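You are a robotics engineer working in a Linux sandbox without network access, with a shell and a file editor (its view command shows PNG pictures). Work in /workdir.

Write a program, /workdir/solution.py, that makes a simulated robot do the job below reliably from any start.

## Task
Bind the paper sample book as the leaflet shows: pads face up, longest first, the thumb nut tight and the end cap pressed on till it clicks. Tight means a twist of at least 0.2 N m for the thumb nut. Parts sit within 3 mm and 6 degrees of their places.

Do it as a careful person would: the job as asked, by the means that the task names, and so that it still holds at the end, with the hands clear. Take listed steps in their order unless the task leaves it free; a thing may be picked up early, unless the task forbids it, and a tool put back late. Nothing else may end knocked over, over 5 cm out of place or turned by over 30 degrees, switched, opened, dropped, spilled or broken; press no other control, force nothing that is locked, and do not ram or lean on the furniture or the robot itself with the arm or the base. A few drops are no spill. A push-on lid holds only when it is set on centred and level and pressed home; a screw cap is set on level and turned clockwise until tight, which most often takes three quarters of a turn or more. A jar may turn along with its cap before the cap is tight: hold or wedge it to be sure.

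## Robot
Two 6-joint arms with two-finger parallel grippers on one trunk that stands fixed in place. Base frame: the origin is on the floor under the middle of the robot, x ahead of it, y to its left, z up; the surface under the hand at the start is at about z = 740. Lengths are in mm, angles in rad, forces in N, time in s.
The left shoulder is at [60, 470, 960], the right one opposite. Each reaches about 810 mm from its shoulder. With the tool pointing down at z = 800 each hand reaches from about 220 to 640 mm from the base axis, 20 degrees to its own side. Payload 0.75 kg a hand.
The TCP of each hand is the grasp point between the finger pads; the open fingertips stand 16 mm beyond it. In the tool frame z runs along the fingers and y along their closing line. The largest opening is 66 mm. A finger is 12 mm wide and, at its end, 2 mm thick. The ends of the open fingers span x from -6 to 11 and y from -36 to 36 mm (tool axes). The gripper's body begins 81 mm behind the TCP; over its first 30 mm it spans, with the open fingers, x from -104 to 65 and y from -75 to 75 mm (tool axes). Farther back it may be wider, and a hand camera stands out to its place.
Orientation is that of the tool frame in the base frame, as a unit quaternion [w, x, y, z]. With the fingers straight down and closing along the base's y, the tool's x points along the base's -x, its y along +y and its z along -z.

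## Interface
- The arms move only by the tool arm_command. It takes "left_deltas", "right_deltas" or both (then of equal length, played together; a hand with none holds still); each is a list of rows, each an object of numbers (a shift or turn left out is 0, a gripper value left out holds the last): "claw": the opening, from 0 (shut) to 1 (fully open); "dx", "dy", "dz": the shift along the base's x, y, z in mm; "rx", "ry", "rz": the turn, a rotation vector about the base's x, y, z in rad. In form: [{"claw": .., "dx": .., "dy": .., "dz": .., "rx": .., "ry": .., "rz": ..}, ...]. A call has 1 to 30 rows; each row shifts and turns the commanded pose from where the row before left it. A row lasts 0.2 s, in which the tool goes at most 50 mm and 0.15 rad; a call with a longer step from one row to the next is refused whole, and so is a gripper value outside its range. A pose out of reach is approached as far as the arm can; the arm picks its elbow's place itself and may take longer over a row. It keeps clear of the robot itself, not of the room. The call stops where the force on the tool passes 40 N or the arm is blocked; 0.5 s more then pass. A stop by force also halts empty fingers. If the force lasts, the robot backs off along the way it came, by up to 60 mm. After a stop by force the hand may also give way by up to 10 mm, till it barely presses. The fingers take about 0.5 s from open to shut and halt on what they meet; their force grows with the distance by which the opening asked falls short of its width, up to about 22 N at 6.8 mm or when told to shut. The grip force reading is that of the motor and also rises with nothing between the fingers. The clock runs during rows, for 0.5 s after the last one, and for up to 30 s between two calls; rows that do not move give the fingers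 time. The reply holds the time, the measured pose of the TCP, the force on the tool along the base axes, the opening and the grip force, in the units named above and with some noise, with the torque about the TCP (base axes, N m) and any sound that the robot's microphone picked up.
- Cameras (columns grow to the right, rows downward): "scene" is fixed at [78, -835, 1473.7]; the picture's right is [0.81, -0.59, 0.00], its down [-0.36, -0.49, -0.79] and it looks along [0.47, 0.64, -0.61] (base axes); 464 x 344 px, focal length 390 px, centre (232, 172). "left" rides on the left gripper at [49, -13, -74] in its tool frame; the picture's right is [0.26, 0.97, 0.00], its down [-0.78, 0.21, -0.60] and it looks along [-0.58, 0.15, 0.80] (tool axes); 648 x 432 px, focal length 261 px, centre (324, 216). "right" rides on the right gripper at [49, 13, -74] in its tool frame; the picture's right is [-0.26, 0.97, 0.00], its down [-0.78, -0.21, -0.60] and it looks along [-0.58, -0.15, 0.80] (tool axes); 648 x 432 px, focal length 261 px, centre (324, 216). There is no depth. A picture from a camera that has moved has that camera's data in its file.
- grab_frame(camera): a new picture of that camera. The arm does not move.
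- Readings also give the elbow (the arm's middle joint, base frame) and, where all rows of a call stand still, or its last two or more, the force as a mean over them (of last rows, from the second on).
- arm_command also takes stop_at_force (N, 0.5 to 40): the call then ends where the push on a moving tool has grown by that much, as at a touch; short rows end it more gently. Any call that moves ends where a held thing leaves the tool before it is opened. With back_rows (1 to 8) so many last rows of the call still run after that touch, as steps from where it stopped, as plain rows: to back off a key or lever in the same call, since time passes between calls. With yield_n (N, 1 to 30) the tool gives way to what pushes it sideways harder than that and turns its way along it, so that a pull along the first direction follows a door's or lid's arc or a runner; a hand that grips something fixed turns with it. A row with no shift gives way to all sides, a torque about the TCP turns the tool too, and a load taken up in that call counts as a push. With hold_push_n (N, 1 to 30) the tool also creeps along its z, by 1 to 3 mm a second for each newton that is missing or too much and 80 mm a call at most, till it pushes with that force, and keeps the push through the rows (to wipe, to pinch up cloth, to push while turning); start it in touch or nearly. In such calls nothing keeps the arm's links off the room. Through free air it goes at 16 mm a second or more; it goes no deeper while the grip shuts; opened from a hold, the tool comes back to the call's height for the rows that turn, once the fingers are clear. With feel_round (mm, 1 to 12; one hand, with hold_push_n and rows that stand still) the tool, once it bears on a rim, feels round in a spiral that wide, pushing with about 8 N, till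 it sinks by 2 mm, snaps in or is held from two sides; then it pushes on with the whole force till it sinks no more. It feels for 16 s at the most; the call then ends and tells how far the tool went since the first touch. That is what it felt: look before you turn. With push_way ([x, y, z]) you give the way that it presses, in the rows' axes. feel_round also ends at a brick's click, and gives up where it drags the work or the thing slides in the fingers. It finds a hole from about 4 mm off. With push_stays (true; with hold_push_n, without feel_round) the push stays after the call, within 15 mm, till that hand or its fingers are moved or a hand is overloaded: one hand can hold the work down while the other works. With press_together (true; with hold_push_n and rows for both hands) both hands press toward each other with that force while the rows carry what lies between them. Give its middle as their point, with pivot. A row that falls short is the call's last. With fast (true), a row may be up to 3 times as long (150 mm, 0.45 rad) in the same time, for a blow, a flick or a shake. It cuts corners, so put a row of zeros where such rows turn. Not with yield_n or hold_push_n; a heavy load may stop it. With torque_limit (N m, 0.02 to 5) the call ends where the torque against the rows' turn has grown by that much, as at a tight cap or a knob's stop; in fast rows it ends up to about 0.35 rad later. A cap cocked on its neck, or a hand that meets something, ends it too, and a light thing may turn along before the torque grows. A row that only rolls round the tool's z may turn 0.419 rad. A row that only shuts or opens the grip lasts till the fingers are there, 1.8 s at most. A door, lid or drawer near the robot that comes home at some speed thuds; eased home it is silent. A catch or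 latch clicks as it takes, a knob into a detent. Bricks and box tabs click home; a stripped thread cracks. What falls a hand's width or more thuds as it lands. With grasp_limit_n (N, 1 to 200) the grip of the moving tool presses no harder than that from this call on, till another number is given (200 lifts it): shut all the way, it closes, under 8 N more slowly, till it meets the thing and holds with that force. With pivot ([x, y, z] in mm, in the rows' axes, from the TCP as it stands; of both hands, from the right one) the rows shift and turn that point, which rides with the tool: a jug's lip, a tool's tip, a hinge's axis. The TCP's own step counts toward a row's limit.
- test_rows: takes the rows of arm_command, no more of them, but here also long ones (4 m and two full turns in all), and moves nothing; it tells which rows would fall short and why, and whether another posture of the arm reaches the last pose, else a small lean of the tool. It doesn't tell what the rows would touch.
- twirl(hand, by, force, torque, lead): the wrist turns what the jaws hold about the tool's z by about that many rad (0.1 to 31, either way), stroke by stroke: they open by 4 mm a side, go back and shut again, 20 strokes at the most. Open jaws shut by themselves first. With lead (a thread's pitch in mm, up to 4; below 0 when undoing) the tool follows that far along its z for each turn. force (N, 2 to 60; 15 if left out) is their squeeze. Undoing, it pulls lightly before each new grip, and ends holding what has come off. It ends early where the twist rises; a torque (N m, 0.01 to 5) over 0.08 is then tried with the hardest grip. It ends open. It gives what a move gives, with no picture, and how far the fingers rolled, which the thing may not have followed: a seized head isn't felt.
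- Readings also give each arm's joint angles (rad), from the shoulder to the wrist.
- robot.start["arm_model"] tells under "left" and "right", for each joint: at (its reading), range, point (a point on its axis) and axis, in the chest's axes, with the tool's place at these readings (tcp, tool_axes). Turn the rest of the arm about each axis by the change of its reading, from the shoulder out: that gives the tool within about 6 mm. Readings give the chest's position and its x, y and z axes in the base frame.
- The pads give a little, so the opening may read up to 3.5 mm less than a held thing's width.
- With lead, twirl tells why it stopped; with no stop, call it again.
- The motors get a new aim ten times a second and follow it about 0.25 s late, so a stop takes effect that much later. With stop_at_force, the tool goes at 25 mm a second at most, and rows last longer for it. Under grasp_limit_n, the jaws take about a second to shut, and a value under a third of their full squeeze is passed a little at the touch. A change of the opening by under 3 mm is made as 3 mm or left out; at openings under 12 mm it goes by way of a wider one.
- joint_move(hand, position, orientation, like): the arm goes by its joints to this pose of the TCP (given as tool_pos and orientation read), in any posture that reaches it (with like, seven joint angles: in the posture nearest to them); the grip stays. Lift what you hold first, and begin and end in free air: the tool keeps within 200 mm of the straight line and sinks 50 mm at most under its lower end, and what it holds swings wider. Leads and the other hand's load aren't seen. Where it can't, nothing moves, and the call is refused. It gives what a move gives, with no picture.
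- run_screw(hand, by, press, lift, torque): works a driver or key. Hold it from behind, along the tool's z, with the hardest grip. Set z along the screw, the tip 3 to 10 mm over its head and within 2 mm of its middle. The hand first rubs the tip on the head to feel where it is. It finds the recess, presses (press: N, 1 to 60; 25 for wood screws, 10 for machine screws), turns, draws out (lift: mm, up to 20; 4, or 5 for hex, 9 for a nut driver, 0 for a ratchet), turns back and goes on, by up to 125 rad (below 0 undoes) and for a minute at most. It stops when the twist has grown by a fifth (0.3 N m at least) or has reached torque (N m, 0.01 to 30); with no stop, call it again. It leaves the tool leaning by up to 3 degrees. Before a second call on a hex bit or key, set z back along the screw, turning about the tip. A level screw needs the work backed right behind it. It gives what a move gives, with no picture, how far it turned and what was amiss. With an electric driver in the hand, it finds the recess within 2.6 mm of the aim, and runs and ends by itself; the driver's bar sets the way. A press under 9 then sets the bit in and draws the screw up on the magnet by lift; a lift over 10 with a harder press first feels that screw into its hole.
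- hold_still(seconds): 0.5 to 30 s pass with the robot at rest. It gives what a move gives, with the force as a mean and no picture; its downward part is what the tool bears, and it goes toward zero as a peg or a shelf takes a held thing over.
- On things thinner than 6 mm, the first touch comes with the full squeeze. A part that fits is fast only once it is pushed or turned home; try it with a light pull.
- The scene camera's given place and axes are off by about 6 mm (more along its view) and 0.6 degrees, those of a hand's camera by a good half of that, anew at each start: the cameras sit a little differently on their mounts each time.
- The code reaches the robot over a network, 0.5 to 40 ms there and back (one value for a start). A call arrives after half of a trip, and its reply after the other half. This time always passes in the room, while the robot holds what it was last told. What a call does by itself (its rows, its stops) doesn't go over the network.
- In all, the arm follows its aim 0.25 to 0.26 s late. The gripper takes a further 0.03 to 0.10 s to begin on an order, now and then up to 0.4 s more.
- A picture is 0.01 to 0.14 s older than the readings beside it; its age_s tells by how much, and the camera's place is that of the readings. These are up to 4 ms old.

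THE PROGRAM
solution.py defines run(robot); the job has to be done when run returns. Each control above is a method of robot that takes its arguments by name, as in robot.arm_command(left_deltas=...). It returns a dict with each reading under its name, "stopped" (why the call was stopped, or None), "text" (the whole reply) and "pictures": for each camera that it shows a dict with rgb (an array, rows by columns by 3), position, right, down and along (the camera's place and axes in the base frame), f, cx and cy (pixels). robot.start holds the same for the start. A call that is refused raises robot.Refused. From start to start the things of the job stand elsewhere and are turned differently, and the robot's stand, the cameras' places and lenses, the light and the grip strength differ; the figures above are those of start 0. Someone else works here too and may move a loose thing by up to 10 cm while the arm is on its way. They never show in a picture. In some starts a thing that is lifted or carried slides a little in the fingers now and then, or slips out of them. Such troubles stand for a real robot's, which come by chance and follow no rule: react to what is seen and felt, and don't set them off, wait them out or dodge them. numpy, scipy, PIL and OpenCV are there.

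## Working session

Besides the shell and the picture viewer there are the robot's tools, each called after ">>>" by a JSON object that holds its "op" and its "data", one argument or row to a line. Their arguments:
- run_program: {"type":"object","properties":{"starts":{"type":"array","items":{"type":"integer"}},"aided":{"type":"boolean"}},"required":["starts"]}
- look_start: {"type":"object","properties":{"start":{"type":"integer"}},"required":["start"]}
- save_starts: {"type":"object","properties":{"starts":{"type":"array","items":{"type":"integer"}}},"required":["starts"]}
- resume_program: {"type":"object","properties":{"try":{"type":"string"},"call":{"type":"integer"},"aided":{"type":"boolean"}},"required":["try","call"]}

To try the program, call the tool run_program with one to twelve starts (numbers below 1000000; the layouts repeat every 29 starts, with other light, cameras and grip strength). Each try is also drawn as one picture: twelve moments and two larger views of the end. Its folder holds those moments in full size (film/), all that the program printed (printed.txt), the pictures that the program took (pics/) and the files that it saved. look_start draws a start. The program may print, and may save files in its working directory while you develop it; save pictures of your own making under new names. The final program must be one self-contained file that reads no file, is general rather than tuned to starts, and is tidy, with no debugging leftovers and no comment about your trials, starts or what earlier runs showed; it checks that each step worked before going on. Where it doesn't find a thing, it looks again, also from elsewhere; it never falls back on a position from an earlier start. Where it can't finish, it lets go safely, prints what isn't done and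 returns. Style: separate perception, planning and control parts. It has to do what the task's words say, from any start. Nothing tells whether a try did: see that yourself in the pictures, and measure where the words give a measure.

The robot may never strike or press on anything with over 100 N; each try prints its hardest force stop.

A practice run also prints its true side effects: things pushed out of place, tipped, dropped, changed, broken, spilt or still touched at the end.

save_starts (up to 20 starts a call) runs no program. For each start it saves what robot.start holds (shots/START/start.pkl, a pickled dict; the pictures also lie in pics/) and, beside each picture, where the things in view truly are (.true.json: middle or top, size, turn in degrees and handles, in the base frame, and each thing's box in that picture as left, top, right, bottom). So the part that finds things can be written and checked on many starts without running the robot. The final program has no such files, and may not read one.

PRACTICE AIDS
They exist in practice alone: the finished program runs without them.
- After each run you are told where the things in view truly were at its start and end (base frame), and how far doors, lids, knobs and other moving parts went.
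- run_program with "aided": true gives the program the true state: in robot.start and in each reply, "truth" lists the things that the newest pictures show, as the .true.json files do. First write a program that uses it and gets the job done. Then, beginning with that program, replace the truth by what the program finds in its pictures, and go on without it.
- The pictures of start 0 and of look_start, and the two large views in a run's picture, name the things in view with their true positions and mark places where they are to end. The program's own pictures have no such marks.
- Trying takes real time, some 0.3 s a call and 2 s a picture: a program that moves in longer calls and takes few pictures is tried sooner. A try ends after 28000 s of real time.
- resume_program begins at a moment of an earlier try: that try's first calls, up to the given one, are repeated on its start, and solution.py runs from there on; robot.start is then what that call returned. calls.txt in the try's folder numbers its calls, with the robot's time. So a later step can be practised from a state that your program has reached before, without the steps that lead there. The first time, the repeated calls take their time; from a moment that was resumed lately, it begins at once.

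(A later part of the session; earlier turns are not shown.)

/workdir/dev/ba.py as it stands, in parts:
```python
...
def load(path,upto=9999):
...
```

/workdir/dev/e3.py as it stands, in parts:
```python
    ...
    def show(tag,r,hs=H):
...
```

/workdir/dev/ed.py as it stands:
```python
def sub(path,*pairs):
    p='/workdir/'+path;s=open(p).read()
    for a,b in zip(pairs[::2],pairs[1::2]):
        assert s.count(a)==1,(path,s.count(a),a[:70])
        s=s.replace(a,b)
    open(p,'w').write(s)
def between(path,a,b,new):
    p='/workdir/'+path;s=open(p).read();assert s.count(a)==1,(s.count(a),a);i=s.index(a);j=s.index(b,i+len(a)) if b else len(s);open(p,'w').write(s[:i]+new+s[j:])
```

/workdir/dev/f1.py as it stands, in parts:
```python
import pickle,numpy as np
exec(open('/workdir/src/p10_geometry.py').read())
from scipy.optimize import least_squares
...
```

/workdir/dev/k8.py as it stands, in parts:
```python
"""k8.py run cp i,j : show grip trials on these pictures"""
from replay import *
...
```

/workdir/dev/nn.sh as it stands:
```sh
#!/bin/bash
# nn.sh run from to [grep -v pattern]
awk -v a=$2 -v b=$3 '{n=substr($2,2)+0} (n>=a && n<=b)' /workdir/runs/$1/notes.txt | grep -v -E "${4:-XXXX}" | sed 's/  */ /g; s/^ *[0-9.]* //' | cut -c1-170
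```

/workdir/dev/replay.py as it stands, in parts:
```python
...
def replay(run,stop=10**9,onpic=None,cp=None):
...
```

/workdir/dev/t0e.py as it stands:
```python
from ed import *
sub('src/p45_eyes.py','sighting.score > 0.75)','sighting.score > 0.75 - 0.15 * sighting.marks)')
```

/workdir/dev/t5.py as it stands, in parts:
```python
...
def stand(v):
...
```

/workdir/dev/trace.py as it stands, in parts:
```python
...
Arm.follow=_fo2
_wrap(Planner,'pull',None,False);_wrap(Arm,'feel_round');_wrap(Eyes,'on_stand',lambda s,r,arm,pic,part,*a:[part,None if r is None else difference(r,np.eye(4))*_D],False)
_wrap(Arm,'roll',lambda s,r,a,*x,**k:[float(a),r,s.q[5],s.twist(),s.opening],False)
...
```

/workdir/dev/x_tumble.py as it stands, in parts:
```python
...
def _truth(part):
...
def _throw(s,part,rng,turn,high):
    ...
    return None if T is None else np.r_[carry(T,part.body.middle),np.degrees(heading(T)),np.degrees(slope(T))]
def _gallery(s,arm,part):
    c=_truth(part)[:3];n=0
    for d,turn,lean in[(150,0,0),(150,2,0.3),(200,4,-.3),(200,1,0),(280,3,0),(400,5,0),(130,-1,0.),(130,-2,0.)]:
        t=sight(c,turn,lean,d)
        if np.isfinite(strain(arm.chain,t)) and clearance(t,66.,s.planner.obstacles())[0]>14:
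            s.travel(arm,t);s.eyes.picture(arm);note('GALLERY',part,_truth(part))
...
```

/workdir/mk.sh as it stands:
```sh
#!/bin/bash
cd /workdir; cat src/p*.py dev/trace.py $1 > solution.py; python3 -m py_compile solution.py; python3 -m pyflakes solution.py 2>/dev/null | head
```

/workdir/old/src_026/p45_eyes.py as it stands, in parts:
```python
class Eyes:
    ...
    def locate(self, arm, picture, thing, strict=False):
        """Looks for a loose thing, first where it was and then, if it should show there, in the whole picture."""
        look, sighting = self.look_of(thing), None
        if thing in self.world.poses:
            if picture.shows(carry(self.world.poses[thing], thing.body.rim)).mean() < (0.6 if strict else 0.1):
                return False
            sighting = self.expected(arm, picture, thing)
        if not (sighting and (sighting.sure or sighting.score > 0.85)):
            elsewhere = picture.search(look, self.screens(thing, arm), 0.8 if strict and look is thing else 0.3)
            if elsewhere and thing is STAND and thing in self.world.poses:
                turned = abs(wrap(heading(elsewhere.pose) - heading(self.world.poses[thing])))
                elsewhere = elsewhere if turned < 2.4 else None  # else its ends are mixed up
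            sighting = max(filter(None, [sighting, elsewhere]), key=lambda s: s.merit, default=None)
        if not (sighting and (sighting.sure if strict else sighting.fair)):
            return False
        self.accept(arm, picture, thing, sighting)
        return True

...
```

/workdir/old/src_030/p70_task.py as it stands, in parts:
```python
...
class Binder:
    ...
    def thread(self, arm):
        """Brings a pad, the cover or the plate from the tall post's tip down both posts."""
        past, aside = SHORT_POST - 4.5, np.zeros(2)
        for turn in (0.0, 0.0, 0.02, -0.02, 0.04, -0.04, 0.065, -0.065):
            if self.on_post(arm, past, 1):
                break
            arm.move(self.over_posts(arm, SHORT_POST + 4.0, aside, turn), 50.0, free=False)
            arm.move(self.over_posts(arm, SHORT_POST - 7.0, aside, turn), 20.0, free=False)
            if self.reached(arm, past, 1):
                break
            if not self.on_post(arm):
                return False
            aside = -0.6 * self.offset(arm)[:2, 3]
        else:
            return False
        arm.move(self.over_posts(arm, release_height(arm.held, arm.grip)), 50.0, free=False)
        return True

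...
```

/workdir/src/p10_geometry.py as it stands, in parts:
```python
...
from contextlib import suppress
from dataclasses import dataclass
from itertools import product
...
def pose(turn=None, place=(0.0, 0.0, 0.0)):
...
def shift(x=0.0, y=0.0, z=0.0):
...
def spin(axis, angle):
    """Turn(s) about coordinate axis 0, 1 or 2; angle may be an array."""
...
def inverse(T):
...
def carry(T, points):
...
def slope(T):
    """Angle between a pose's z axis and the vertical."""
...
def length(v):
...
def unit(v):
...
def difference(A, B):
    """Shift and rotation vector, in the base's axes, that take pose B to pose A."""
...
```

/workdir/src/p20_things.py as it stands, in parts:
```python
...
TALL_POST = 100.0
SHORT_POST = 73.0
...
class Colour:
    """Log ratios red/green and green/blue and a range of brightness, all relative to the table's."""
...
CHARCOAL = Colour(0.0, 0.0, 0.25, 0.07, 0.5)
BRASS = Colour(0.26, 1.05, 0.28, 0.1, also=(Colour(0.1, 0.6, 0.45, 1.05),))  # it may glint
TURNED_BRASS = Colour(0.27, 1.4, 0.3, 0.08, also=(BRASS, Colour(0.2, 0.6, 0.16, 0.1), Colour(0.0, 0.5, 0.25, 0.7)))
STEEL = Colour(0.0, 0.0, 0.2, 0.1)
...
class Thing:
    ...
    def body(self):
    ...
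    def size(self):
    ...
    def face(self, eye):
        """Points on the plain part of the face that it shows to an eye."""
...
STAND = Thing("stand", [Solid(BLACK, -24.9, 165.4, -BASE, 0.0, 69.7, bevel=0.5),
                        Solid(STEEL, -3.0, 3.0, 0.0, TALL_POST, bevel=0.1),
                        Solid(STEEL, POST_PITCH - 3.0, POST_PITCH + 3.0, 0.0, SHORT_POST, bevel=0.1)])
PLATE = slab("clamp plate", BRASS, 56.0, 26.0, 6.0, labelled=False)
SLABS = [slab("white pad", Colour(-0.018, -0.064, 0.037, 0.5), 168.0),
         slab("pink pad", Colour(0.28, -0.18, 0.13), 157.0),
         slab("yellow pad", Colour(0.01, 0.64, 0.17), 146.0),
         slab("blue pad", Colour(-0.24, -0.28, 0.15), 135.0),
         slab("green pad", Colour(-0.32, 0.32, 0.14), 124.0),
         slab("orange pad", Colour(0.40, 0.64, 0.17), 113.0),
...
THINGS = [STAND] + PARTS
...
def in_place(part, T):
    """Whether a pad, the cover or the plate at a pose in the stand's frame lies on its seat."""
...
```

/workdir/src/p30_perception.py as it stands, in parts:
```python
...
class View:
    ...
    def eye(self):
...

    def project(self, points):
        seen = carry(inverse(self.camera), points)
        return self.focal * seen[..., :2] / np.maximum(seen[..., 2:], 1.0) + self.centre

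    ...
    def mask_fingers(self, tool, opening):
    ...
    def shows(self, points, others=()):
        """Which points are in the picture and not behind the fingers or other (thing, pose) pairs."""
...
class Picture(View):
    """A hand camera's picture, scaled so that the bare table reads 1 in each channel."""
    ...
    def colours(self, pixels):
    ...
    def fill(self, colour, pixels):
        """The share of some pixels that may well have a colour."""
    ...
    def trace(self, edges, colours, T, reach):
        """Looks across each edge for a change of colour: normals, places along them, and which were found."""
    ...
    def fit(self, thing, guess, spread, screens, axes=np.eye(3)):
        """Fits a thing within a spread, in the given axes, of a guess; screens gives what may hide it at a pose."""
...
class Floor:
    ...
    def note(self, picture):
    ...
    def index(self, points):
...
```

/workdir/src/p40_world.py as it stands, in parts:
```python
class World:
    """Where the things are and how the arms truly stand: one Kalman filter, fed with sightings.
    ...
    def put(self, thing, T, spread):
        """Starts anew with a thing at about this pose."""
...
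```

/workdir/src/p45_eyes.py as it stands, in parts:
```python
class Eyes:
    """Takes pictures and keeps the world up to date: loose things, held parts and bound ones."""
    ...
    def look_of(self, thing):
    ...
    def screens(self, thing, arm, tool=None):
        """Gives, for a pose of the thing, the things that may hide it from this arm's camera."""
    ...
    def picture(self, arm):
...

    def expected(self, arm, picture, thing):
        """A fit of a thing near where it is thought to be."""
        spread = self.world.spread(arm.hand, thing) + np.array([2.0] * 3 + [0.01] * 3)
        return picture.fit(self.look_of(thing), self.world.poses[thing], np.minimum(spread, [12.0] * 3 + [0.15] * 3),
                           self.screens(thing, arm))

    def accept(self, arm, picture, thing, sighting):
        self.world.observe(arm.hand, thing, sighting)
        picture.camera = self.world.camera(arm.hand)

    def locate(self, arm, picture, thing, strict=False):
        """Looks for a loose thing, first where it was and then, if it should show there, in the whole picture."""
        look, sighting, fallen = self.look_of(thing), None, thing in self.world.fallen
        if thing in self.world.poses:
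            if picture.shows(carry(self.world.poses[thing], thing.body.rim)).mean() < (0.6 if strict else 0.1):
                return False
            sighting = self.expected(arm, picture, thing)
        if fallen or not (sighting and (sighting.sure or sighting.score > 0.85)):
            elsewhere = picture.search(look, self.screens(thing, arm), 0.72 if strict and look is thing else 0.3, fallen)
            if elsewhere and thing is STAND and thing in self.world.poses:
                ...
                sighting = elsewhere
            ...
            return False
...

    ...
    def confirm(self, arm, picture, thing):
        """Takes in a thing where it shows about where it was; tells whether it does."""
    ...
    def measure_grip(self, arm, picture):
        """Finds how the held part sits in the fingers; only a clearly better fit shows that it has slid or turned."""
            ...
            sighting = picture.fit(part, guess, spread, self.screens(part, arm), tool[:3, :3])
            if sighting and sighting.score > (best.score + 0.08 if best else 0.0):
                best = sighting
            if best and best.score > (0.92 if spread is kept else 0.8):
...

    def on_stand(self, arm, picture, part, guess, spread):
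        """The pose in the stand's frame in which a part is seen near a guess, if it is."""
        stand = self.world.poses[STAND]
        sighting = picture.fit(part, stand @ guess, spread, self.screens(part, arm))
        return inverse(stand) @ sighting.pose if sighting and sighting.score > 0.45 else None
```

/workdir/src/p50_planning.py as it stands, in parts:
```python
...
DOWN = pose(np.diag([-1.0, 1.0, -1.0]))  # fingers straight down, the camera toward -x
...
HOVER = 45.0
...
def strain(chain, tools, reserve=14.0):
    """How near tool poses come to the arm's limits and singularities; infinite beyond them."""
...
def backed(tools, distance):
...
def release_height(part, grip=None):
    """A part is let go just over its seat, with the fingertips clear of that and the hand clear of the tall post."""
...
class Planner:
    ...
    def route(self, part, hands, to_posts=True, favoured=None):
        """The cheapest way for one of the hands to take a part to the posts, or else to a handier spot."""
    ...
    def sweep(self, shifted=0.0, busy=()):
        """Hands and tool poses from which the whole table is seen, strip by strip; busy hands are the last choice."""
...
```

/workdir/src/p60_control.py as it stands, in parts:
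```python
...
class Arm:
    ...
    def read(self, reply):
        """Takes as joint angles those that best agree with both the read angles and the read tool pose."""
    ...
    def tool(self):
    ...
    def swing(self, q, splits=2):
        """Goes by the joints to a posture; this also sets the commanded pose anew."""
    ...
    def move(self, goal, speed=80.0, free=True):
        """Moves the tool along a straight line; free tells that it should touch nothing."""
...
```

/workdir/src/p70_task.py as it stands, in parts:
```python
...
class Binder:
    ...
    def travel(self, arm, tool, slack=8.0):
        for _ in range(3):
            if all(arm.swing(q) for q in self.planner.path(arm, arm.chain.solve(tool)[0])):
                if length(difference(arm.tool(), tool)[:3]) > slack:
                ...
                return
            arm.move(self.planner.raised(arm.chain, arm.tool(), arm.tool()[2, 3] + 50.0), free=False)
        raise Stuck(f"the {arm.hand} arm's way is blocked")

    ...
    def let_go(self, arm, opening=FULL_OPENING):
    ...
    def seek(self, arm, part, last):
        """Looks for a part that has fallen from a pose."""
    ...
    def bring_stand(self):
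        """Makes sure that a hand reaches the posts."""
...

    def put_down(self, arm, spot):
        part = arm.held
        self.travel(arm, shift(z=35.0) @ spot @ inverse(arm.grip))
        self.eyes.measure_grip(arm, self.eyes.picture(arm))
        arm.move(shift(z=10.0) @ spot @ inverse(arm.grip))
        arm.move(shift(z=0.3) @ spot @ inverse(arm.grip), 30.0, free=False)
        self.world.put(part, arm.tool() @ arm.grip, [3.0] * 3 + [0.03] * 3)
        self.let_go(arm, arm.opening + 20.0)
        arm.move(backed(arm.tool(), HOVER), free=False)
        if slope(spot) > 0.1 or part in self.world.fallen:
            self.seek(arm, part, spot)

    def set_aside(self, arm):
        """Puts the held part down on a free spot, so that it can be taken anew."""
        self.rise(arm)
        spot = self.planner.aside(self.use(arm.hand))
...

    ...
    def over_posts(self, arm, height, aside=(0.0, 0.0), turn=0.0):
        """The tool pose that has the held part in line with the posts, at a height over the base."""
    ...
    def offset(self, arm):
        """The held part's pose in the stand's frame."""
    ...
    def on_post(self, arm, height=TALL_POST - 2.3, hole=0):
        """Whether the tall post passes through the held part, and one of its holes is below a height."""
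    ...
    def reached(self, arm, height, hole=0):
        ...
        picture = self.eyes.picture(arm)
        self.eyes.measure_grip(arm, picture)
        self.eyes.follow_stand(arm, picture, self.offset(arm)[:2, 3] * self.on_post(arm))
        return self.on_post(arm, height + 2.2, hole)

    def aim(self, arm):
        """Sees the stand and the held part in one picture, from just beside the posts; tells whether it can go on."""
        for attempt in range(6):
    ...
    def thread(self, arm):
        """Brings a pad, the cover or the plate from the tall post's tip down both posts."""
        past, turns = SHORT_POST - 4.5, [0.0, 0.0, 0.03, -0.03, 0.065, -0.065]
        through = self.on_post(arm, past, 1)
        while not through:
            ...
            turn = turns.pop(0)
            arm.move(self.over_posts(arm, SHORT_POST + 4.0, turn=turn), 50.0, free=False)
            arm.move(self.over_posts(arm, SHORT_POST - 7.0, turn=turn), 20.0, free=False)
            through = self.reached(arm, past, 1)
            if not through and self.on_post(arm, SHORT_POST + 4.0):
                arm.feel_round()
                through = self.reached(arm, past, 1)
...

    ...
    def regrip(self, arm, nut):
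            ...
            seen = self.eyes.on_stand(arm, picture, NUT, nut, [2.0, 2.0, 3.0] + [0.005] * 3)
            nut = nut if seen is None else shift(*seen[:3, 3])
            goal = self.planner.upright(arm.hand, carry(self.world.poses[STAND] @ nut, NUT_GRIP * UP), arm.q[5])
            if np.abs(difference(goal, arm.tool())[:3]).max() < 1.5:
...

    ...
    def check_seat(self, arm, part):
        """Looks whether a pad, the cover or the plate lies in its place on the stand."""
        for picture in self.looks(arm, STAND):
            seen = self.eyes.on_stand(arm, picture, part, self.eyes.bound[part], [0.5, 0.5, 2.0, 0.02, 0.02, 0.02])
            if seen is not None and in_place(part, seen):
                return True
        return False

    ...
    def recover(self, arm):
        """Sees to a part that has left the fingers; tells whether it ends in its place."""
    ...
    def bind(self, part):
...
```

```bash
cd /workdir/dev; ./nn.sh 038_start39 380 404 'turn \[' | cut -c1-200; python3 - <<'EOF'
import pickle,numpy as np
L=pickle.load(open('/workdir/runs/038_start39/log.pkl','rb'))
for i in range(390,401):
    n,k,r,_=L[i]
    if n!='grab_frame': print(i,n,np.round(k.get('like',0),2),r['left_joint angles'],r['left_tool_pos'],r['left_force'],r['right_tool_pos'],r['stopped'])
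EOF
```

```text
#380 < observe l red sh0.90 sc1.00 sp0.01 mk1.00 (615.4,217.1,752.0 y-93.8 s0.0)
#380 < inspect pic
#380 > approach L red route[left c3.9 x-0 lean-23 turn-0 w48 ] True
#380 > inspect L red (615.5,217.5,769.9 y86.2 s22.9)
#383 < move L (593.3,192.0,819.4 y30.0 s17.2) [-0.18 -0.39 -0.55 -0.14 0.02 -0.05] [5.90 -3.80 4.70]
#384 < observe l red sh1.00 sc1.00 sp0.01 mk1.00 (615.7,217.1,752.0 y-93.8 s0.0)
#384 < inspect pic
#387 < move L (616.9,234.9,811.3 y86.2 s22.9) [ 0.89 0.43 0.69 0.15 -0.29 0.2 ] [7.30 -1.10 4.90]
#388 < observe l red sh1.00 sc1.00 sp0.01 mk1.00 (615.7,217.1,752.0 y-93.8 s0.0)
#388 < approach route[left c1.9 x-0 lean-23 turn-0 w48 ]
#388 > pick L red x-0 lean-23 turn-0 w48
#389 < move L (616.1,222.9,782.7 y86.2 s22.9) [ 0.7 0.77 -0.28 0.38 -0.37 -0.2 ] [-30.80 9.10 4.50]
#390 < move L (615.9,220.2,776.3 y86.2 s22.9) [ 0.99 1.04 -0.75 0.25 -0.05 0.18] [-28.80 8.60 5.80]
#391 < move L (615.7,217.5,769.8 y86.2 s22.9) [ 1.49 1.33 0.68 0.15 -0.25 0.19] [-26.70 6.90 5.50]
#392 < set_opening L 0.00 47.40
#393 T red [616. 189. 756. -95. 0.] -> [618. 190. 791. -94. 1.]
#393 < move L (617.6,218.1,805.7 y86.0 s23.0) [ 1.57 0.95 0.76 0.48 -0.19 0.32] [10.60 -3.50 -7.40]
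#394 grip True [ 0.43 -0.1 0.31 -0.08 -0.04 -0.42] tip [2.21 0.09 3.14]
#394 < pick True
#394 > aim L
#395 ! joint_move stopped (left hand): the force on the tool passed its limit at 40 N (the readings are from after the stop); the commanded pose is now the measured one
#395 T red [618. 190. 791. -94. 1.] -> [603. 149. 818. -94. 1.]
#397 T red [604. 150. 817. -94. 1.] -> [604. 150. 868. -93. 2.]
#397 < move L (603.8,177.0,884.3 y86.5 s22.1) [ 0.53 2.06 -0.2 0.5 -0.09 0.32] [-4.00 1.90 -9.20]
#398 ! joint_move stopped (left hand): the force on the tool passed its limit at 40 N (the readings are from after the stop); the commanded pose is now the measured one
#398 T red [604. 150. 868. -93. 2.] -> [576. 96. 887. -92. 2.]
#400 T red [576. 96. 888. -92. 2.] -> [570. 101. 937. -92. 3.]
#400 < move L (569.0,128.7,953.6 y87.6 s21.7) [ 0.89 0.83 0.78 0.09 -0.41 0.4 ] [11.20 -5.50 -4.40]
#401 T red [570. 101. 937. -92. 3.] -> [ 369. -104. 878. -97. 0.]
#403 grip True [ 0.13 0.07 -0.05 0.05 0.04 -0.16] tip [2.08 0.02 3.19]
#403 < observe l stand sh0.48 sc0.85 sp0.10 mk0.86 (356.5,-77.0,753.9 y-96.2 s0.0)
#403 < aim True
#404 T red [ 369. -104. 878. -97. 1.] -> [ 356. -103. 865. -97. 1.]
#404 < move L (357.1,-76.2,880.4 y83.9 s23.6) [ 1.47 0.48 0.34 0.04 -0.05 -0.1 ] [19.40 -26.20 -1.30]
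390 arm_command 0 [0.267, 1.138, 0.0, 0.672, 0.489, 1.269, -1.496] [621.3, 223.5, 783.2] [-28.8, 8.6, 5.8] [287.6, -496.3, 1005.8] None
391 arm_command 0 [0.271, 1.148, 0.0, 0.667, 0.49, 1.258, -1.497] [621.7, 221.2, 778.1] [-26.7, 6.9, 5.5] [287.6, -496.3, 1005.8] None
392 arm_command 0 [0.271, 1.15, 0.0, 0.665, 0.494, 1.258, -1.503] [622.3, 220.5, 778.3] [-31.7, 8.7, 4.2] [287.6, -496.3, 1005.9] None
393 arm_command 0 [0.271, 1.1, 0.0, 0.642, 0.476, 1.321, -1.466] [623.3, 221.2, 813.9] [10.6, -3.5, -7.4] [287.6, -496.3, 1005.9] None
395 joint_move [ 0.94  0.8   0.    0.71  0.34  1.27 -0.78] [0.351, 1.045, 0.0, 0.654, 0.454, 1.318, -1.368] [607.5, 179.2, 841.2] [-10.9, 7.7, 2.3] [287.5, -496.4, 1005.9] stopped (left hand): the force on the tool passed its limit at 40 N (the readings are from after the stop); the commanded pose is now the measured one
396 joint_move [ 0.35  1.01  0.    0.65  0.45  1.32 -1.37] [0.347, 1.051, 0.0, 0.649, 0.454, 1.321, -1.37] [608.3, 180.8, 840.1] [16.2, -4.5, -0.5] [287.6, -496.3, 1005.9] None
397 arm_command 0 [0.351, 1.019, 0.0, 0.538, 0.435, 1.452, -1.311] [607.2, 181.1, 890.6] [-4.0, 1.9, -9.2] [287.6, -496.3, 1005.8] None
398 joint_move [ 0.94  0.8   0.    0.71  0.34  1.27 -0.78] [0.457, 0.967, 0.0, 0.578, 0.412, 1.414, -1.189] [578.3, 126.8, 909.7] [-31.9, 17.4, -3.6] [287.5, -496.3, 1005.8] stopped (left hand): the force on the tool passed its limit at 40 N (the readings are from after the stop); the commanded pose is now the measured one
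399 joint_move [ 0.46  0.94  0.    0.57  0.41  1.41 -1.19] [0.457, 0.97, 0.0, 0.567, 0.412, 1.422, -1.19] [578.8, 127.1, 910.6] [-16.9, 7.8, -5.8] [287.6, -496.3, 1005.8] None
400 arm_command 0 [0.456, 0.925, 0.0, 0.487, 0.403, 1.532, -1.145] [571.8, 131.9, 960.0] [11.2, -5.5, -4.4] [287.5, -496.3, 1005.7] None
```

```bash
cd /workdir/dev; cat > k9.py <<'EOF'
"""replay runs; dump grip cases and side statistics"""
from replay import *
import lib,sys,re,copy,zlib
def truth_of(R,part):
    for j in range(R.i,0,-1):
        r=R.L[j][2]
        if isinstance(r,dict):
            for t in r.get('truth',[]):
                if t['name'].split()[0]==part.name.split()[0]: return t,R.i-j
    return None,99
def go(run):
    grips=[];sides=[]
    mg=lib.Eyes.measure_grip;ob=lib.World.observe;os_=lib.Eyes.on_stand;cur={}
    def onpic(i,B,arm,p): cur.update(i=i,B=B,p=p)
    def m(s,arm,p):
        R=s.robot;t,age=truth_of(R,arm.held);g=arm.grip
        scr=[(th.name,T) for th,T in s.screens(arm.held,arm)(None)]
        r=mg(s,arm,p)
        grips.append(dict(run=run,i=R.i,hand=arm.hand,part=arm.held.name,tool=arm.tool(),grip=g,after=arm.grip,ok=r,truth=t,camera=p.camera,white=p.white,opening=arm.opening,screens=scr,
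            shot={k:(cv2.imencode('.png',v)[1] if k=='rgb' else v) for k,v in R.L[R.i][2]['pictures'][arm.hand].items()}))
        return r
    def rec(kind,th,g):
        if th.labelled:
            t,age=truth_of(cur['B'].robot,th);d=cur['p'].eye-carry(g.pose,th.body.middle)
            sides.append((run,cur['i'],kind,th.name,g.side,g.score,g.share,length(d),unit(d)[2],t and t['tilt'],np.degrees(slope(g.pose))))
    def o(s,hand,th,g):
        rec('loose',th,g);return ob(s,hand,th,g)
    def n(s,arm,p,part,guess,spread):
        g=p.fit(part,s.world.poses[STAND]@guess,spread,s.screens(part,arm))
        if g and g.score>.45: rec('seat',part,g)
        return os_(s,arm,p,part,guess,spread)
    lib.Eyes.measure_grip=m;lib.World.observe=o;lib.Eyes.on_stand=n
    replay(run,onpic=onpic)
    lib.Eyes.measure_grip=mg;lib.World.observe=ob;lib.Eyes.on_stand=os_
    pickle.dump((grips,sides),open(f'/workdir/dev/data/{run}.pkl','wb'));print(run,len(grips),len(sides),flush=True)
for run in sys.argv[1:]: go(run)
EOF
mkdir -p data; cd /workdir/runs; ls | cut -c1-3 | uniq -c | tr '\n' ' '; df -h /workdir | tail -1; ls ../old; cd ../dev
(SRC=/workdir/old/src_038 OMP_NUM_THREADS=1 python3 k9.py 038_start{34,36,39,41,42,43} > data/a.log 2>&1 &) ; SRC=/workdir/old/src_038 OMP_NUM_THREADS=1 timeout 570 python3 k9.py 038_start{44,45,46,48,139} ; cat data/a.log
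```

```text
      1 002       1 004       1 005       2 006       4 007       6 008       1 009       1 010       1 011       1 012       1 013       1 014       1 015       1 016       1 017       1 018       1 019       6 028      12 029      12 030       1 036       1 037      12 038 /dev/vda        252G   11G   71G  14% /
solution_030.py
src_021
src_024
src_026
src_028
src_030
src_038
038_start44 64 79
038_start45 60 85
038_start46 67 96
038_start48 78 93
038_start139 73 86
038_start34 74 104
038_start36 70 83
038_start39 62 88
038_start41 66 80
```

```bash
cd /workdir/dev; sleep 45; cat data/a.log; ls ../runs | grep -E '^0(28|29|30)' | tr '\n' ' '; grep -n "self.white" ../old/src_030/p30*.py ../old/src_028/p30*.py | head; (SRC=/workdir/old/src_030 OMP_NUM_THREADS=1 python3 k9.py $(ls ../runs | grep ^030 | head -6) > data/a.log 2>&1 &) ; SRC=/workdir/old/src_030 OMP_NUM_THREADS=1 timeout 500 python3 k9.py $(ls ../runs | grep ^030 | tail -6) ; cat data/a.log
```

```text
038_start34 74 104
038_start36 70 83
038_start39 62 88
038_start41 66 80
038_start42 72 86
028_start14 028_start16 028_start17 028_start27 028_start28 028_start6 029_start10 029_start13 029_start23 029_start24 029_start25 029_start26 029_start28 029_start29 029_start32 029_start35 029_start37 029_start40 030_start28 030_start30 030_start31 030_start33 030_start34 030_start36 030_start38 030_start39 030_start41 030_start47 030_start57 030_start86 Traceback (most recent call last):
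  File "/workdir/dev/k9.py", line 36, in <module>
    for run in sys.argv[1:]: go(run)
                             ~~^^^^^
  File "/workdir/dev/k9.py", line 33, in go
    replay(run,onpic=onpic)
    ~~~~~~^^^^^^^^^^^^^^^^^
  File "/workdir/dev/replay.py", line 31, in replay
    try: B.work()
         ~~~~~~^^
  File "/workdir/old/src_030/p70_task.py", line 506, in work
    self.bind(self.to_do[0])
    ~~~~~~~~~^^^^^^^^^^^^^^^
  File "/workdir/old/src_030/p70_task.py", line 496, in bind
    home = self.attempt(part)
  File "/workdir/old/src_030/p70_task.py", line 482, in attempt
    if route is None or not self.pick(arm, part, route.grasp):
                            ~~~~~~~~~^^^^^^^^^^^^^^^^^^^^^^^^
  File "/workdir/old/src_030/p70_task.py", line 237, in pick
    if self.eyes.measure_grip(arm, self.eyes.picture(arm)) or part.body.round:
       ~~~~~~~~~~~~~~~~~~~~~~^^^^^^^^^^^^^^^^^^^^^^^^^^^^^
  File "/workdir/dev/k9.py", line 19, in m
    grips.append(dict(run=run,i=R.i,hand=arm.hand,part=arm.held.name,tool=arm.tool(),grip=g,after=arm.grip,ok=r,truth=t,camera=p.camera,white=p.white,opening=arm.opening,screens=scr,
                                                                                                                                              ^^^^^^^
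AttributeError: 'Picture' object has no attribute 'white'
```

```bash
cd /workdir/dev; sed -i 's/white=p.white,/white=np.median(s.whites[arm.hand],axis=0),/' k9.py; sleep 5; ls data; (SRC=/workdir/old/src_030 OMP_NUM_THREADS=1 python3 k9.py $(ls ../runs | grep ^030 | head -6) > data/a.log 2>&1 &) ; SRC=/workdir/old/src_030 OMP_NUM_THREADS=1 timeout 540 python3 k9.py $(ls ../runs | grep ^030 | tail -6) ; cat data/a.log
```

```text
038_start139.pkl
038_start34.pkl
038_start36.pkl
038_start39.pkl
038_start41.pkl
038_start42.pkl
038_start44.pkl
038_start45.pkl
038_start46.pkl
038_start48.pkl
a.log
030_start38 71 94
030_start39 70 89
030_start41 54 80
030_start47 65 101
030_start57 83 88
030_start86 71 90
030_start28 70 85
030_start30 79 113
030_start31 72 95
030_start33 0 154
/workdir/old/src_030/p30_perception.py:133: RuntimeWarning: Mean of empty slice.
  return edges.only(shown), shown[edges.outline].mean()
numpy/_core/_methods.py:144: RuntimeWarning: invalid value encountered in scalar divide
  ret = ret.dtype.type(ret / rcount)
030_start34 16 118
```

```bash
cd /workdir/dev; sleep 30; SRC=/workdir/old/src_038 OMP_NUM_THREADS=1 python3 k9.py 038_start43; cat data/a.log | tail -1; cat > k10.py <<'EOF'
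import pickle,glob,numpy as np,collections
S=[s for f in sorted(glob.glob('data/*.pkl')) for s in pickle.load(open(f,'rb'))[1]]
c=collections.Counter()
for run,i,kind,name,side,sc,sh,d,steep,tilt,sl in S:
    if tilt is None: continue
    wrong=(tilt>90)!=(sl>90)
    c[kind,'near' if d<230 else 'far',wrong,side]+=1
    if (side<0) or wrong: print(run,i,kind,name,side,'%.2f %.2f %.0f %.2f'%(sc,sh,d,steep),tilt,round(sl))
for k in sorted(c): print(k,c[k])
EOF
python3 k10.py
```

```text
038_start43 73 104
030_start34 16 118
030_start33 23 loose yellow pad -1 0.99 1.00 472 0.66 0 1
030_start33 26 loose yellow pad -1 0.71 1.00 511 0.70 0 0
030_start33 29 loose yellow pad -1 1.00 0.62 544 0.68 0 0
030_start33 35 loose yellow pad -1 0.99 0.84 442 0.88 0 0
030_start34 7 loose green pad -1 0.94 0.78 456 0.92 0 2
030_start34 20 loose orange pad -1 0.86 1.00 379 0.84 0 2
030_start39 23 loose orange pad -1 0.83 1.00 445 0.72 0 1
030_start86 20 loose orange pad -1 0.91 1.00 431 0.73 0 1
038_start34 20 loose orange pad -1 0.87 1.00 378 0.84 0 2
038_start43 244 loose blue pad 0 1.00 0.36 135 0.99 180 0
038_start43 247 loose blue pad 1 0.81 1.00 157 0.90 180 0
038_start43 274 seat blue pad -1 1.00 1.00 191 0.91 180 1
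('loose', 'far', np.False_, -1) 9
('loose', 'far', np.False_, 0) 158
('loose', 'far', np.False_, 1) 1149
('loose', 'near', np.False_, 0) 77
('loose', 'near', np.False_, 1) 491
('loose', 'near', np.True_, 0) 1
('loose', 'near', np.True_, 1) 1
('seat', 'far', np.False_, 1) 6
('seat', 'near', np.False_, 0) 9
('seat', 'near', np.False_, 1) 189
('seat', 'near', np.True_, -1) 1
```

```bash
cd /workdir/dev; python3 raw.py 038_start43:235,244,247,274
```

```text
(no output)
```

View /workdir/v/m.png

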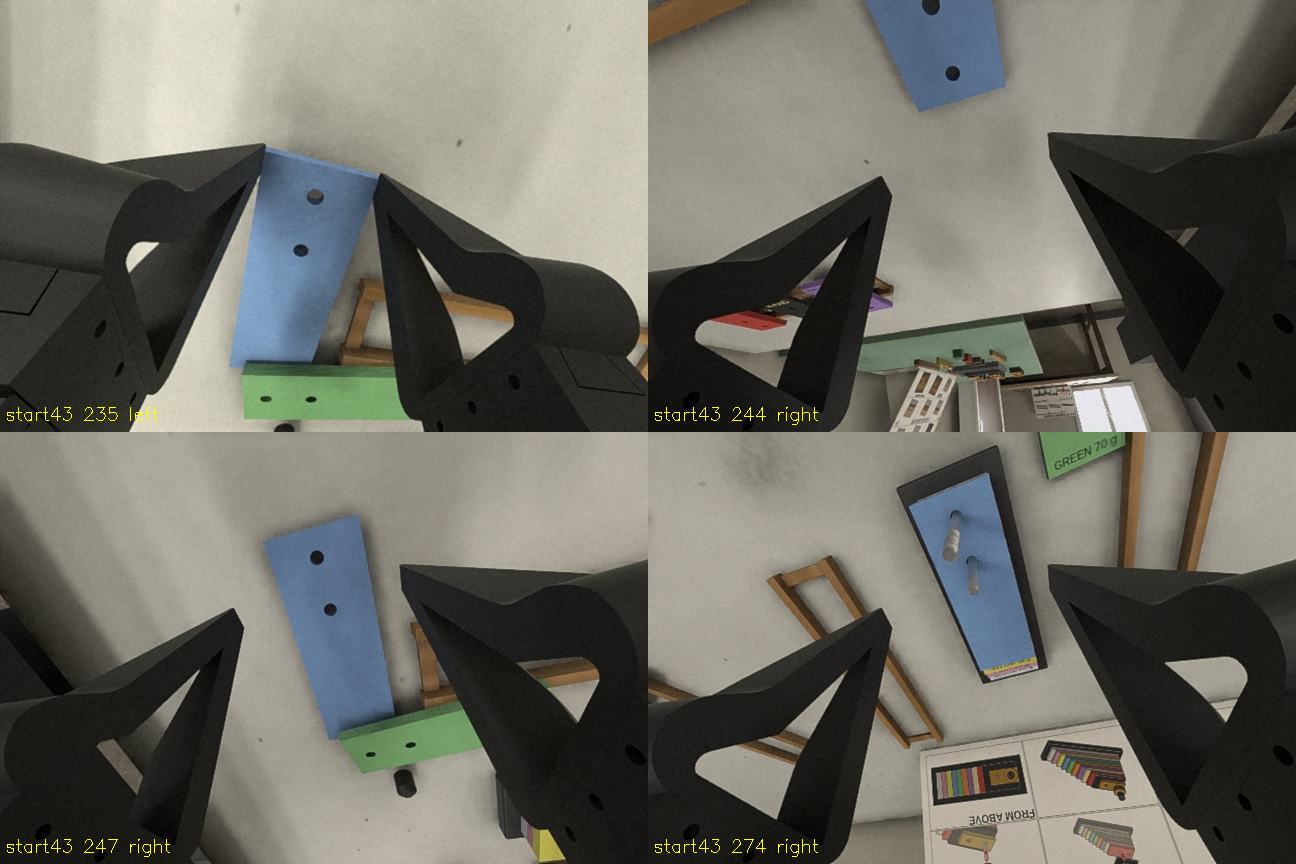

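```bash
cd /workdir/dev; cat > g1.py <<'EOF'
"""offline check of measure_grip on the dumped cases"""
from lib import *
import collections
from multiprocessing import Pool
N={t.name:t for t in THINGS}
class A: pass
def case(c):
    shot=dict(c['shot']);shot['rgb']=cv2.imdecode(shot['rgb'],1)
    p=Picture(shot,c['camera'],c['white']);p.mask_fingers(c['tool'],c['opening'])
    arm=A();arm.held=N[c['part']];arm.grip=c['grip'];arm.tool=lambda:c['tool']
    e=Eyes.__new__(Eyes);scr=[(N[n],T) for n,T in c['screens']];e.screens=lambda *a:(lambda T:scr)
    return p,arm,e
def err(c,T):
    t=c['truth'];m=carry(T,N[c['part']].body.middle)
    return np.degrees(slope(T))-t['tilt'],m-t['centre']
def one(f):
    out=[]
    for c in pickle.load(open(f,'rb'))[0]:
        if c['truth'] is None: continue
        p,arm,e=case(c);ok=e.measure_grip(arm,p);T=c['tool']@arm.grip
        out.append((c['run'],c['i'],c['part'],ok,err(c,T)[0],err(c,c['tool']@c['grip'])[0],difference(inverse(c['grip'])@arm.grip,np.eye(4))*[1,1,1,57.3,57.3,57.3],c['truth']['tilt']))
    return out
if __name__=='__main__':
    cv2.setNumThreads(1)
    R=[r for o in Pool(2).map(one,sorted(glob.glob('data/0*.pkl'))) for r in o]
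    for r in R:
        if not r[3] or abs(r[4])>4.5 or abs(r[5])>8: print(r[0],r[1],r[2],r[3],'err %.1f before %.1f'%r[4:6],r[6].round(1),'true',r[7])
    E=np.array([r[4] for r in R if r[3]]);print(len(R),'failed',sum(not r[3] for r in R),'rms',np.sqrt(np.mean(np.clip(E,-5,5)**2)).round(3),'>4.5:',(np.abs(E)>4.5).sum())
EOF
time OMP_NUM_THREADS=1 python3 g1.py
```

```text
030_start38 536 clamp plate False err -0.2 before -0.2 [0. 0. 0. 0. 0. 0.] true 1
030_start38 557 clamp plate False err -0.2 before -0.2 [0. 0. 0. 0. 0. 0.] true 1
030_start39 473 clamp plate True err -0.1 before -44.7 [  4.1  -0.1   0.3   0.2 -45.   -0.6] true 45
038_start139 568 clamp plate True err 41.0 before -0.8 [  7.1   0.2  -8.7  -0.4 -41.8   0. ] true 1
038_start34 583 clamp plate False err -0.3 before -0.3 [0. 0. 0. 0. 0. 0.] true 1
038_start36 525 clamp plate True err 59.3 before 0.0 [  0.8  -0.4  -0.2   0.2 -59.7   0.6] true 1
038_start36 531 clamp plate True err -0.1 before -60.3 [ 0.4  0.5  1.8 -0.  60.4 -0.7] true 62
038_start36 533 clamp plate False err -14.8 before -14.8 [0. 0. 0. 0. 0. 0.] true 78
038_start36 540 clamp plate True err 1.2 before -14.8 [-2.7  0.1  1.3  0.  16.1  0.4] true 15
038_start41 552 clamp plate False err 0.0 before 0.0 [0. 0. 0. 0. 0. 0.] true 15
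038_start41 572 clamp plate True err 23.4 before 0.2 [-3.3 -0.5  0.1 -0.2 29.2 -0.4] true 14
038_start41 579 clamp plate True err 0.4 before -44.5 [  4.1   0.3   2.4   0.2 -45.9   0.1] true 45
038_start43 235 blue pad False err -167.8 before -167.8 [0. 0. 0. 0. 0. 0.] true 168
038_start43 254 blue pad True err -179.6 before -179.7 [ 0.  -0.  -0.1  0.1 -0.  -0.5] true 180
038_start43 259 blue pad True err -179.8 before -179.8 [ 0.2  0.  -0.1 -0.1 -0.1 -0.1] true 180
038_start43 264 blue pad True err -179.5 before -179.5 [ 0.   0.  -0.2  0.   0.  -0. ] true 180
038_start43 268 blue pad True err -179.9 before -179.9 [ 0. -0. -0. -0.  0.  0.] true 180
038_start43 826 end cap False err -16.9 before -16.9 [0. 0. 0. 0. 0. 0.] true 18
038_start43 838 end cap True err -13.6 before -13.7 [0.6 1.6 1.5 0.  0.1 0. ] true 14
1410 failed 7 rms 0.618 >4.5: 8
real	2m8.297s
user	2m12.215s
sys	0m1.845s
```

```bash
cd /workdir/dev; cat > g2.py <<'EOF'
from g1 import *
for f in sorted(glob.glob('data/0*.pkl')):
    for c in pickle.load(open(f,'rb'))[0]:
        if c['part']=='clamp plate' and c['truth'] and abs(err(c,c['tool']@c['grip'])[0])<3:
            p,arm,e=case(c);T=c['tool']@c['grip'];eye=carry(inverse(T),p.eye);face=carry(T,PLATE.face(eye));face=face[p.shows(face)]
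            fl=p.fill(BRASS,p.project(face))
            if fl<0.8:
                v=p.colours(p.project(face))+.024;q=np.c_[np.log(v[:,0]/v[:,1]),np.log(v[:,1]/v[:,2]),v.mean(1)]
                print(c['run'],c['i'],'fill %.2f steep %.2f'%(fl,unit(eye-PLATE.body.middle)[2]),np.percentile(q,[20,50,80],axis=0).T.round(2).tolist())
EOF
python3 g2.py
```

```text
030_start38 536 fill 0.22 steep 0.28 [[0.18, 0.19, 0.21], [0.43, 0.48, 0.55], [0.52, 0.58, 0.62]]
030_start38 557 fill 0.20 steep 0.28 [[0.17, 0.19, 0.21], [0.41, 0.47, 0.53], [0.52, 0.57, 0.62]]
030_start47 525 fill 0.76 steep 0.98 [[0.25, 0.26, 0.29], [1.13, 1.27, 1.49], [0.16, 0.28, 0.44]]
038_start34 583 fill 0.26 steep 0.29 [[0.19, 0.21, 0.22], [0.43, 0.52, 0.61], [0.38, 0.42, 0.45]]
038_start34 716 fill 0.80 steep 0.85 [[0.26, 0.27, 0.28], [1.16, 1.24, 1.35], [0.22, 0.27, 0.36]]
038_start36 525 fill 0.80 steep 0.91 [[0.15, 0.22, 0.26], [0.88, 1.07, 1.33], [0.24, 0.59, 0.92]]
038_start36 547 fill 0.68 steep 0.78 [[0.03, 0.19, 0.22], [0.5, 0.99, 1.06], [0.6, 0.82, 1.04]]
038_start41 552 fill 0.22 steep 0.29 [[0.16, 0.17, 0.19], [0.4, 0.47, 0.56], [0.36, 0.39, 0.41]]
038_start41 572 fill 0.22 steep 0.28 [[0.16, 0.17, 0.18], [0.4, 0.46, 0.55], [0.4, 0.42, 0.45]]
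038_start42 566 fill 0.74 steep 0.72 [[0.14, 0.25, 0.25], [0.31, 1.14, 1.22], [0.28, 0.35, 0.41]]
038_start42 568 fill 0.76 steep 0.72 [[0.13, 0.25, 0.25], [0.36, 1.14, 1.2], [0.28, 0.34, 0.41]]
038_start42 572 fill 0.79 steep 0.71 [[0.22, 0.24, 0.25], [0.79, 1.11, 1.21], [0.31, 0.38, 0.44]]
038_start42 584 fill 0.80 steep 0.72 [[0.22, 0.24, 0.25], [0.74, 1.1, 1.18], [0.32, 0.4, 0.46]]
038_start46 569 fill 0.77 steep 0.72 [[0.23, 0.27, 0.29], [0.7, 1.17, 1.23], [0.32, 0.37, 0.44]]
038_start48 541 fill 0.76 steep 0.64 [[0.01, 0.2, 0.24], [0.43, 0.81, 0.89], [0.59, 0.89, 1.16]]
038_start48 566 fill 0.76 steep 0.73 [[0.13, 0.21, 0.24], [0.69, 0.87, 0.94], [0.59, 0.82, 0.96]]
038_start48 573 fill 0.69 steep 0.73 [[0.14, 0.2, 0.25], [0.66, 0.83, 0.95], [0.49, 0.8, 0.95]]
```

```bash
cd /workdir/dev; cat > e1.py <<'EOF'
from ed import *
sub('src/p20_things.py','''BRASS = Colour(0.26, 1.05, 0.28, 0.1, also=(Colour(0.1, 0.6, 0.45, 1.05),))  # it may glint
''','''BRASS = Colour(0.26, 1.05, 0.28, 0.1, also=(Colour(0.1, 0.6, 0.45, 1.05), Colour(0.19, 0.52, 0.11, 0.2)))  # glinting, dull
''')
sub('src/p45_eyes.py','''            if sighting and sighting.score > (best.score + 0.08 if best else 0.0):
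''','''            if sighting and (not best or sighting.score > best.score + 0.08 and sighting.merit > best.merit):
''')
EOF
python3 e1.py; time OMP_NUM_THREADS=1 python3 g1.py
```

```text
030_start36 887 orange pad True err 130.3 before 130.1 [-0.6  0.  -0.  -0.2 -0.   0.1] true 25
030_start36 894 orange pad True err -43.3 before -42.9 [-1.8 -0.   4.1  0.5  0.4  0. ] true 112
030_start39 473 clamp plate True err 0.3 before -44.7 [  4.3  -0.1   0.2   0.2 -45.4  -0.6] true 45
038_start36 531 clamp plate True err -0.1 before -60.3 [ 0.6  0.6  2.  -0.1 60.4 -0.8] true 62
038_start36 533 clamp plate False err -14.8 before -14.8 [0. 0. 0. 0. 0. 0.] true 78
038_start36 540 clamp plate True err 1.2 before -14.8 [-2.7  0.1  1.3  0.  16.1  0.4] true 15
038_start41 579 clamp plate True err 0.4 before -44.5 [  4.    0.3   2.4   0.1 -45.9   0.1] true 45
038_start43 235 blue pad False err -167.8 before -167.8 [0. 0. 0. 0. 0. 0.] true 168
038_start43 254 blue pad True err -179.6 before -179.7 [ 0.  -0.  -0.1  0.1 -0.  -0.5] true 180
038_start43 259 blue pad True err -179.8 before -179.8 [ 0.2  0.  -0.1 -0.1 -0.1 -0.1] true 180
038_start43 264 blue pad True err -179.5 before -179.5 [ 0.   0.  -0.2  0.   0.  -0. ] true 180
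038_start43 268 blue pad True err -179.9 before -179.9 [ 0. -0. -0. -0.  0.  0.] true 180
038_start43 826 end cap False err -16.9 before -16.9 [0. 0. 0. 0. 0. 0.] true 18
038_start43 838 end cap True err -13.6 before -13.7 [0.6 1.6 1.5 0.  0.1 0. ] true 14
1533 failed 3 rms 0.563 >4.5: 7
real	1m38.514s
user	2m25.817s
sys	0m2.330s
```

```bash
cd /workdir/dev; cat > e1.py <<'EOF'
from ed import *
between('src/p45_eyes.py','    def expected(','    def accept(','''    def expected(self, arm, picture, thing):
        """A fit of a thing near where it is thought to be; turned over, if a close look shows its other face."""
        look, screens = self.look_of(thing), self.screens(thing, arm)
        spread = np.minimum(self.world.spread(arm.hand, thing) + np.repeat([2.0, 0.01], 3), np.repeat([12.0, 0.15], 3))
        sighting = picture.fit(look, self.world.poses[thing], spread, screens)
        if thing.labelled and sighting and sighting.sure and sighting.side < 0 and picture.is_close(sighting.pose):
            self.world.fallen.add(thing)
            return picture.fit(look, sighting.pose @ shift(z=thing.size[2]) @ spin(0, np.pi), spread, screens)
        return sighting

''')
sub('src/p45_eyes.py','''        look, sighting, fallen = self.look_of(thing), None, thing in self.world.fallen
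''','''        look, sighting = self.look_of(thing), None
''','''        if fallen or not (sighting and''','''        fallen = thing in self.world.fallen
        if fallen or not (sighting and''')
between('src/p45_eyes.py','        """The pose in the stand\'s frame in which',"        stand = self.world.poses[STAND]\n        sighting = picture.fit(part, stand @",'''        """A sighting of a part near a guess, if there is one; both are in the stand's frame."""
''')
sub('src/p45_eyes.py','''        return inverse(stand) @ sighting.pose if sighting and sighting.score > 0.45 else None
''','''        return replace(sighting, pose=inverse(stand) @ sighting.pose) if sighting and sighting.score > 0.45 else None
''')
sub('src/p10_geometry.py','from dataclasses import dataclass','from dataclasses import dataclass, replace')
sub('src/p30_perception.py','''    def project(self, points):''','''    def is_close(self, T):
        """Whether lettering at a pose is sure to show."""
        return length(T[:3, 3] - self.eye) < 300.0

    def project(self, points):''')
sub('src/p70_task.py','''            nut = nut if seen is None else shift(*seen[:3, 3])
''','''            nut = shift(*seen.pose[:3, 3]) if seen else nut
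''','''            if seen is not None and in_place(part, seen):
                return True
''','''            if seen and in_place(part, seen.pose):
                return seen.side >= 0
''','lies in its place on the stand."""','lies in its place on the stand, face up."""',
'''        for _ in range(3):
            if all(arm.swing(q)''','''        for _ in range(6):  # the joints' friction alone may stop a swing
            if all(arm.swing(q)''',
'''arm.tool(), arm.tool()[2, 3] + 50.0), free=False)''','''arm.tool(), min(1050.0, arm.tool()[2, 3] + 50.0)), free=False)''',
'''            self.eyes.measure_grip(arm, picture)
            if self.eyes.confirm(arm, picture, STAND):
                ends = [self.over_posts(arm, z) for z in (TALL_POST + 8.0, release_height(arm.held, arm.grip))]
                return np.isfinite(strain(arm.chain, np.array(ends), 8.0)).all()
            if attempt % 2:
''','''            gripped = self.eyes.measure_grip(arm, picture) or arm.held.body.round
            if gripped and self.eyes.confirm(arm, picture, STAND):
                ends = np.array([self.over_posts(arm, z) for z in (TALL_POST + 8.0, release_height(arm.held, arm.grip))])
                return slope(ends[0] @ DOWN) < 0.64 and np.isfinite(strain(arm.chain, ends, 8.0)).all()
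            if attempt % 2:
                if not gripped:
                    break
''',
'''        past, turns = SHORT_POST - 4.5, [0.0, 0.0, 0.03, -0.03, 0.065, -0.065]
''','''        past, aside, turns = SHORT_POST - 4.5, np.zeros(2), [0.0, 0.0, 0.03, -0.03, 0.065, -0.065]
''','''SHORT_POST + 4.0, turn=turn)''','''SHORT_POST + 4.0, aside, turn)''','''SHORT_POST - 7.0, turn=turn)''','''SHORT_POST - 7.0, aside, turn)''',
'''            if not through and self.on_post(arm, SHORT_POST + 4.0):
''','''            aside = np.clip(aside - self.offset(arm)[:2, 3], -1.5, 1.5)
            if not through and self.on_post(arm, SHORT_POST + 4.0):
''')
between('src/p70_task.py','    def put_down(','    def set_aside(','''    def put_down(self, arm, spot):
        """Sets the held part on a spot; one that has swung round in the fingers may end any way up."""
        part, grip = arm.held, arm.grip
        self.travel(arm, shift(z=35.0) @ spot @ inverse(grip))
        steady = self.eyes.measure_grip(arm, self.eyes.picture(arm)) and length(difference(arm.grip, grip)[3:]) < 0.15
        tool = spot @ inverse(arm.grip if steady else grip)
        arm.move(shift(z=10.0) @ tool, free=steady)
        arm.move(shift(z=0.3) @ tool, 30.0, free=False)
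        self.world.put(part, arm.tool() @ arm.grip, [3.0] * 3 + [0.03] * 3)
        self.let_go(arm, arm.opening + 20.0)
        arm.move(backed(arm.tool(), HOVER), free=False)
        if not steady or slope(spot) > 0.1 or part in self.world.fallen:
            self.seek(arm, part, spot)

''')
sub('dev/trace.py','difference(r,np.eye(4))*_D]','difference(r.pose,np.eye(4))*_D,r and r.side]')
EOF
python3 e1.py; cat ed.py; grep -n "on_stand" trace.py; git diff --stat 2>/dev/null; diff -r ../old/src_038 ../src | grep -c '^[<>]'
```

```text
def sub(path,*pairs):
    p='/workdir/'+path;s=open(p).read()
    for a,b in zip(pairs[::2],pairs[1::2]):
        assert s.count(a)==1,(path,s.count(a),a[:70])
        s=s.replace(a,b)
    open(p,'w').write(s)
def between(path,a,b,new):
    p='/workdir/'+path;s=open(p).read();assert s.count(a)==1,(s.count(a),a);i=s.index(a);j=s.index(b,i+len(a)) if b else len(s);open(p,'w').write(s[:i]+new+s[j:])
96:_wrap(Planner,'pull',None,False);_wrap(Arm,'feel_round');_wrap(Eyes,'on_stand',lambda s,r,arm,pic,part,*a:[part,None if r is None else difference(r.pose,np.eye(4))*_D,r and r.side],False)
72
```

```bash
cd /workdir/dev; python3 - <<'EOF'
s=open('x_tumble.py').read()
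s=s[:s.index('def _gallery')]+'''
_work0=Binder.work
def _work(s):
    s.sweep(THINGS,whole=True);s.bring_stand()
    rng=np.random.default_rng(int(abs(s.world.poses[STAND][0,3])))
    done=0
    for k in rng.permutation(10):
        part=SLABS[k]
        try:
            if s.planner.route(part,list(s.arms),False) is None: continue
            arm=_throw(s,part,rng,2.0,2.0)
        except Dropped as d: s.recover(*d.args);continue
        if arm and _truth(part)[4]>150:
            done+=1
            if done==1 and part in s.world.poses and slope(s.world.poses[part])>2:
                s.world.fallen.discard(part);s.world.poses[part]=s.world.poses[part]@shift(z=part.size[2])@spin(0,np.pi);note('LIED',part)
        if done==3: break
    while s.to_do:
        s.bind(s.to_do[0]);del s.to_do[0]
Binder.work=_work
'''
open('x_flip.py','w').write(s)
EOF
cd /workdir; ./mk.sh dev/x_flip.py; python3 -c "import solution"
```

```text
(no output)
```

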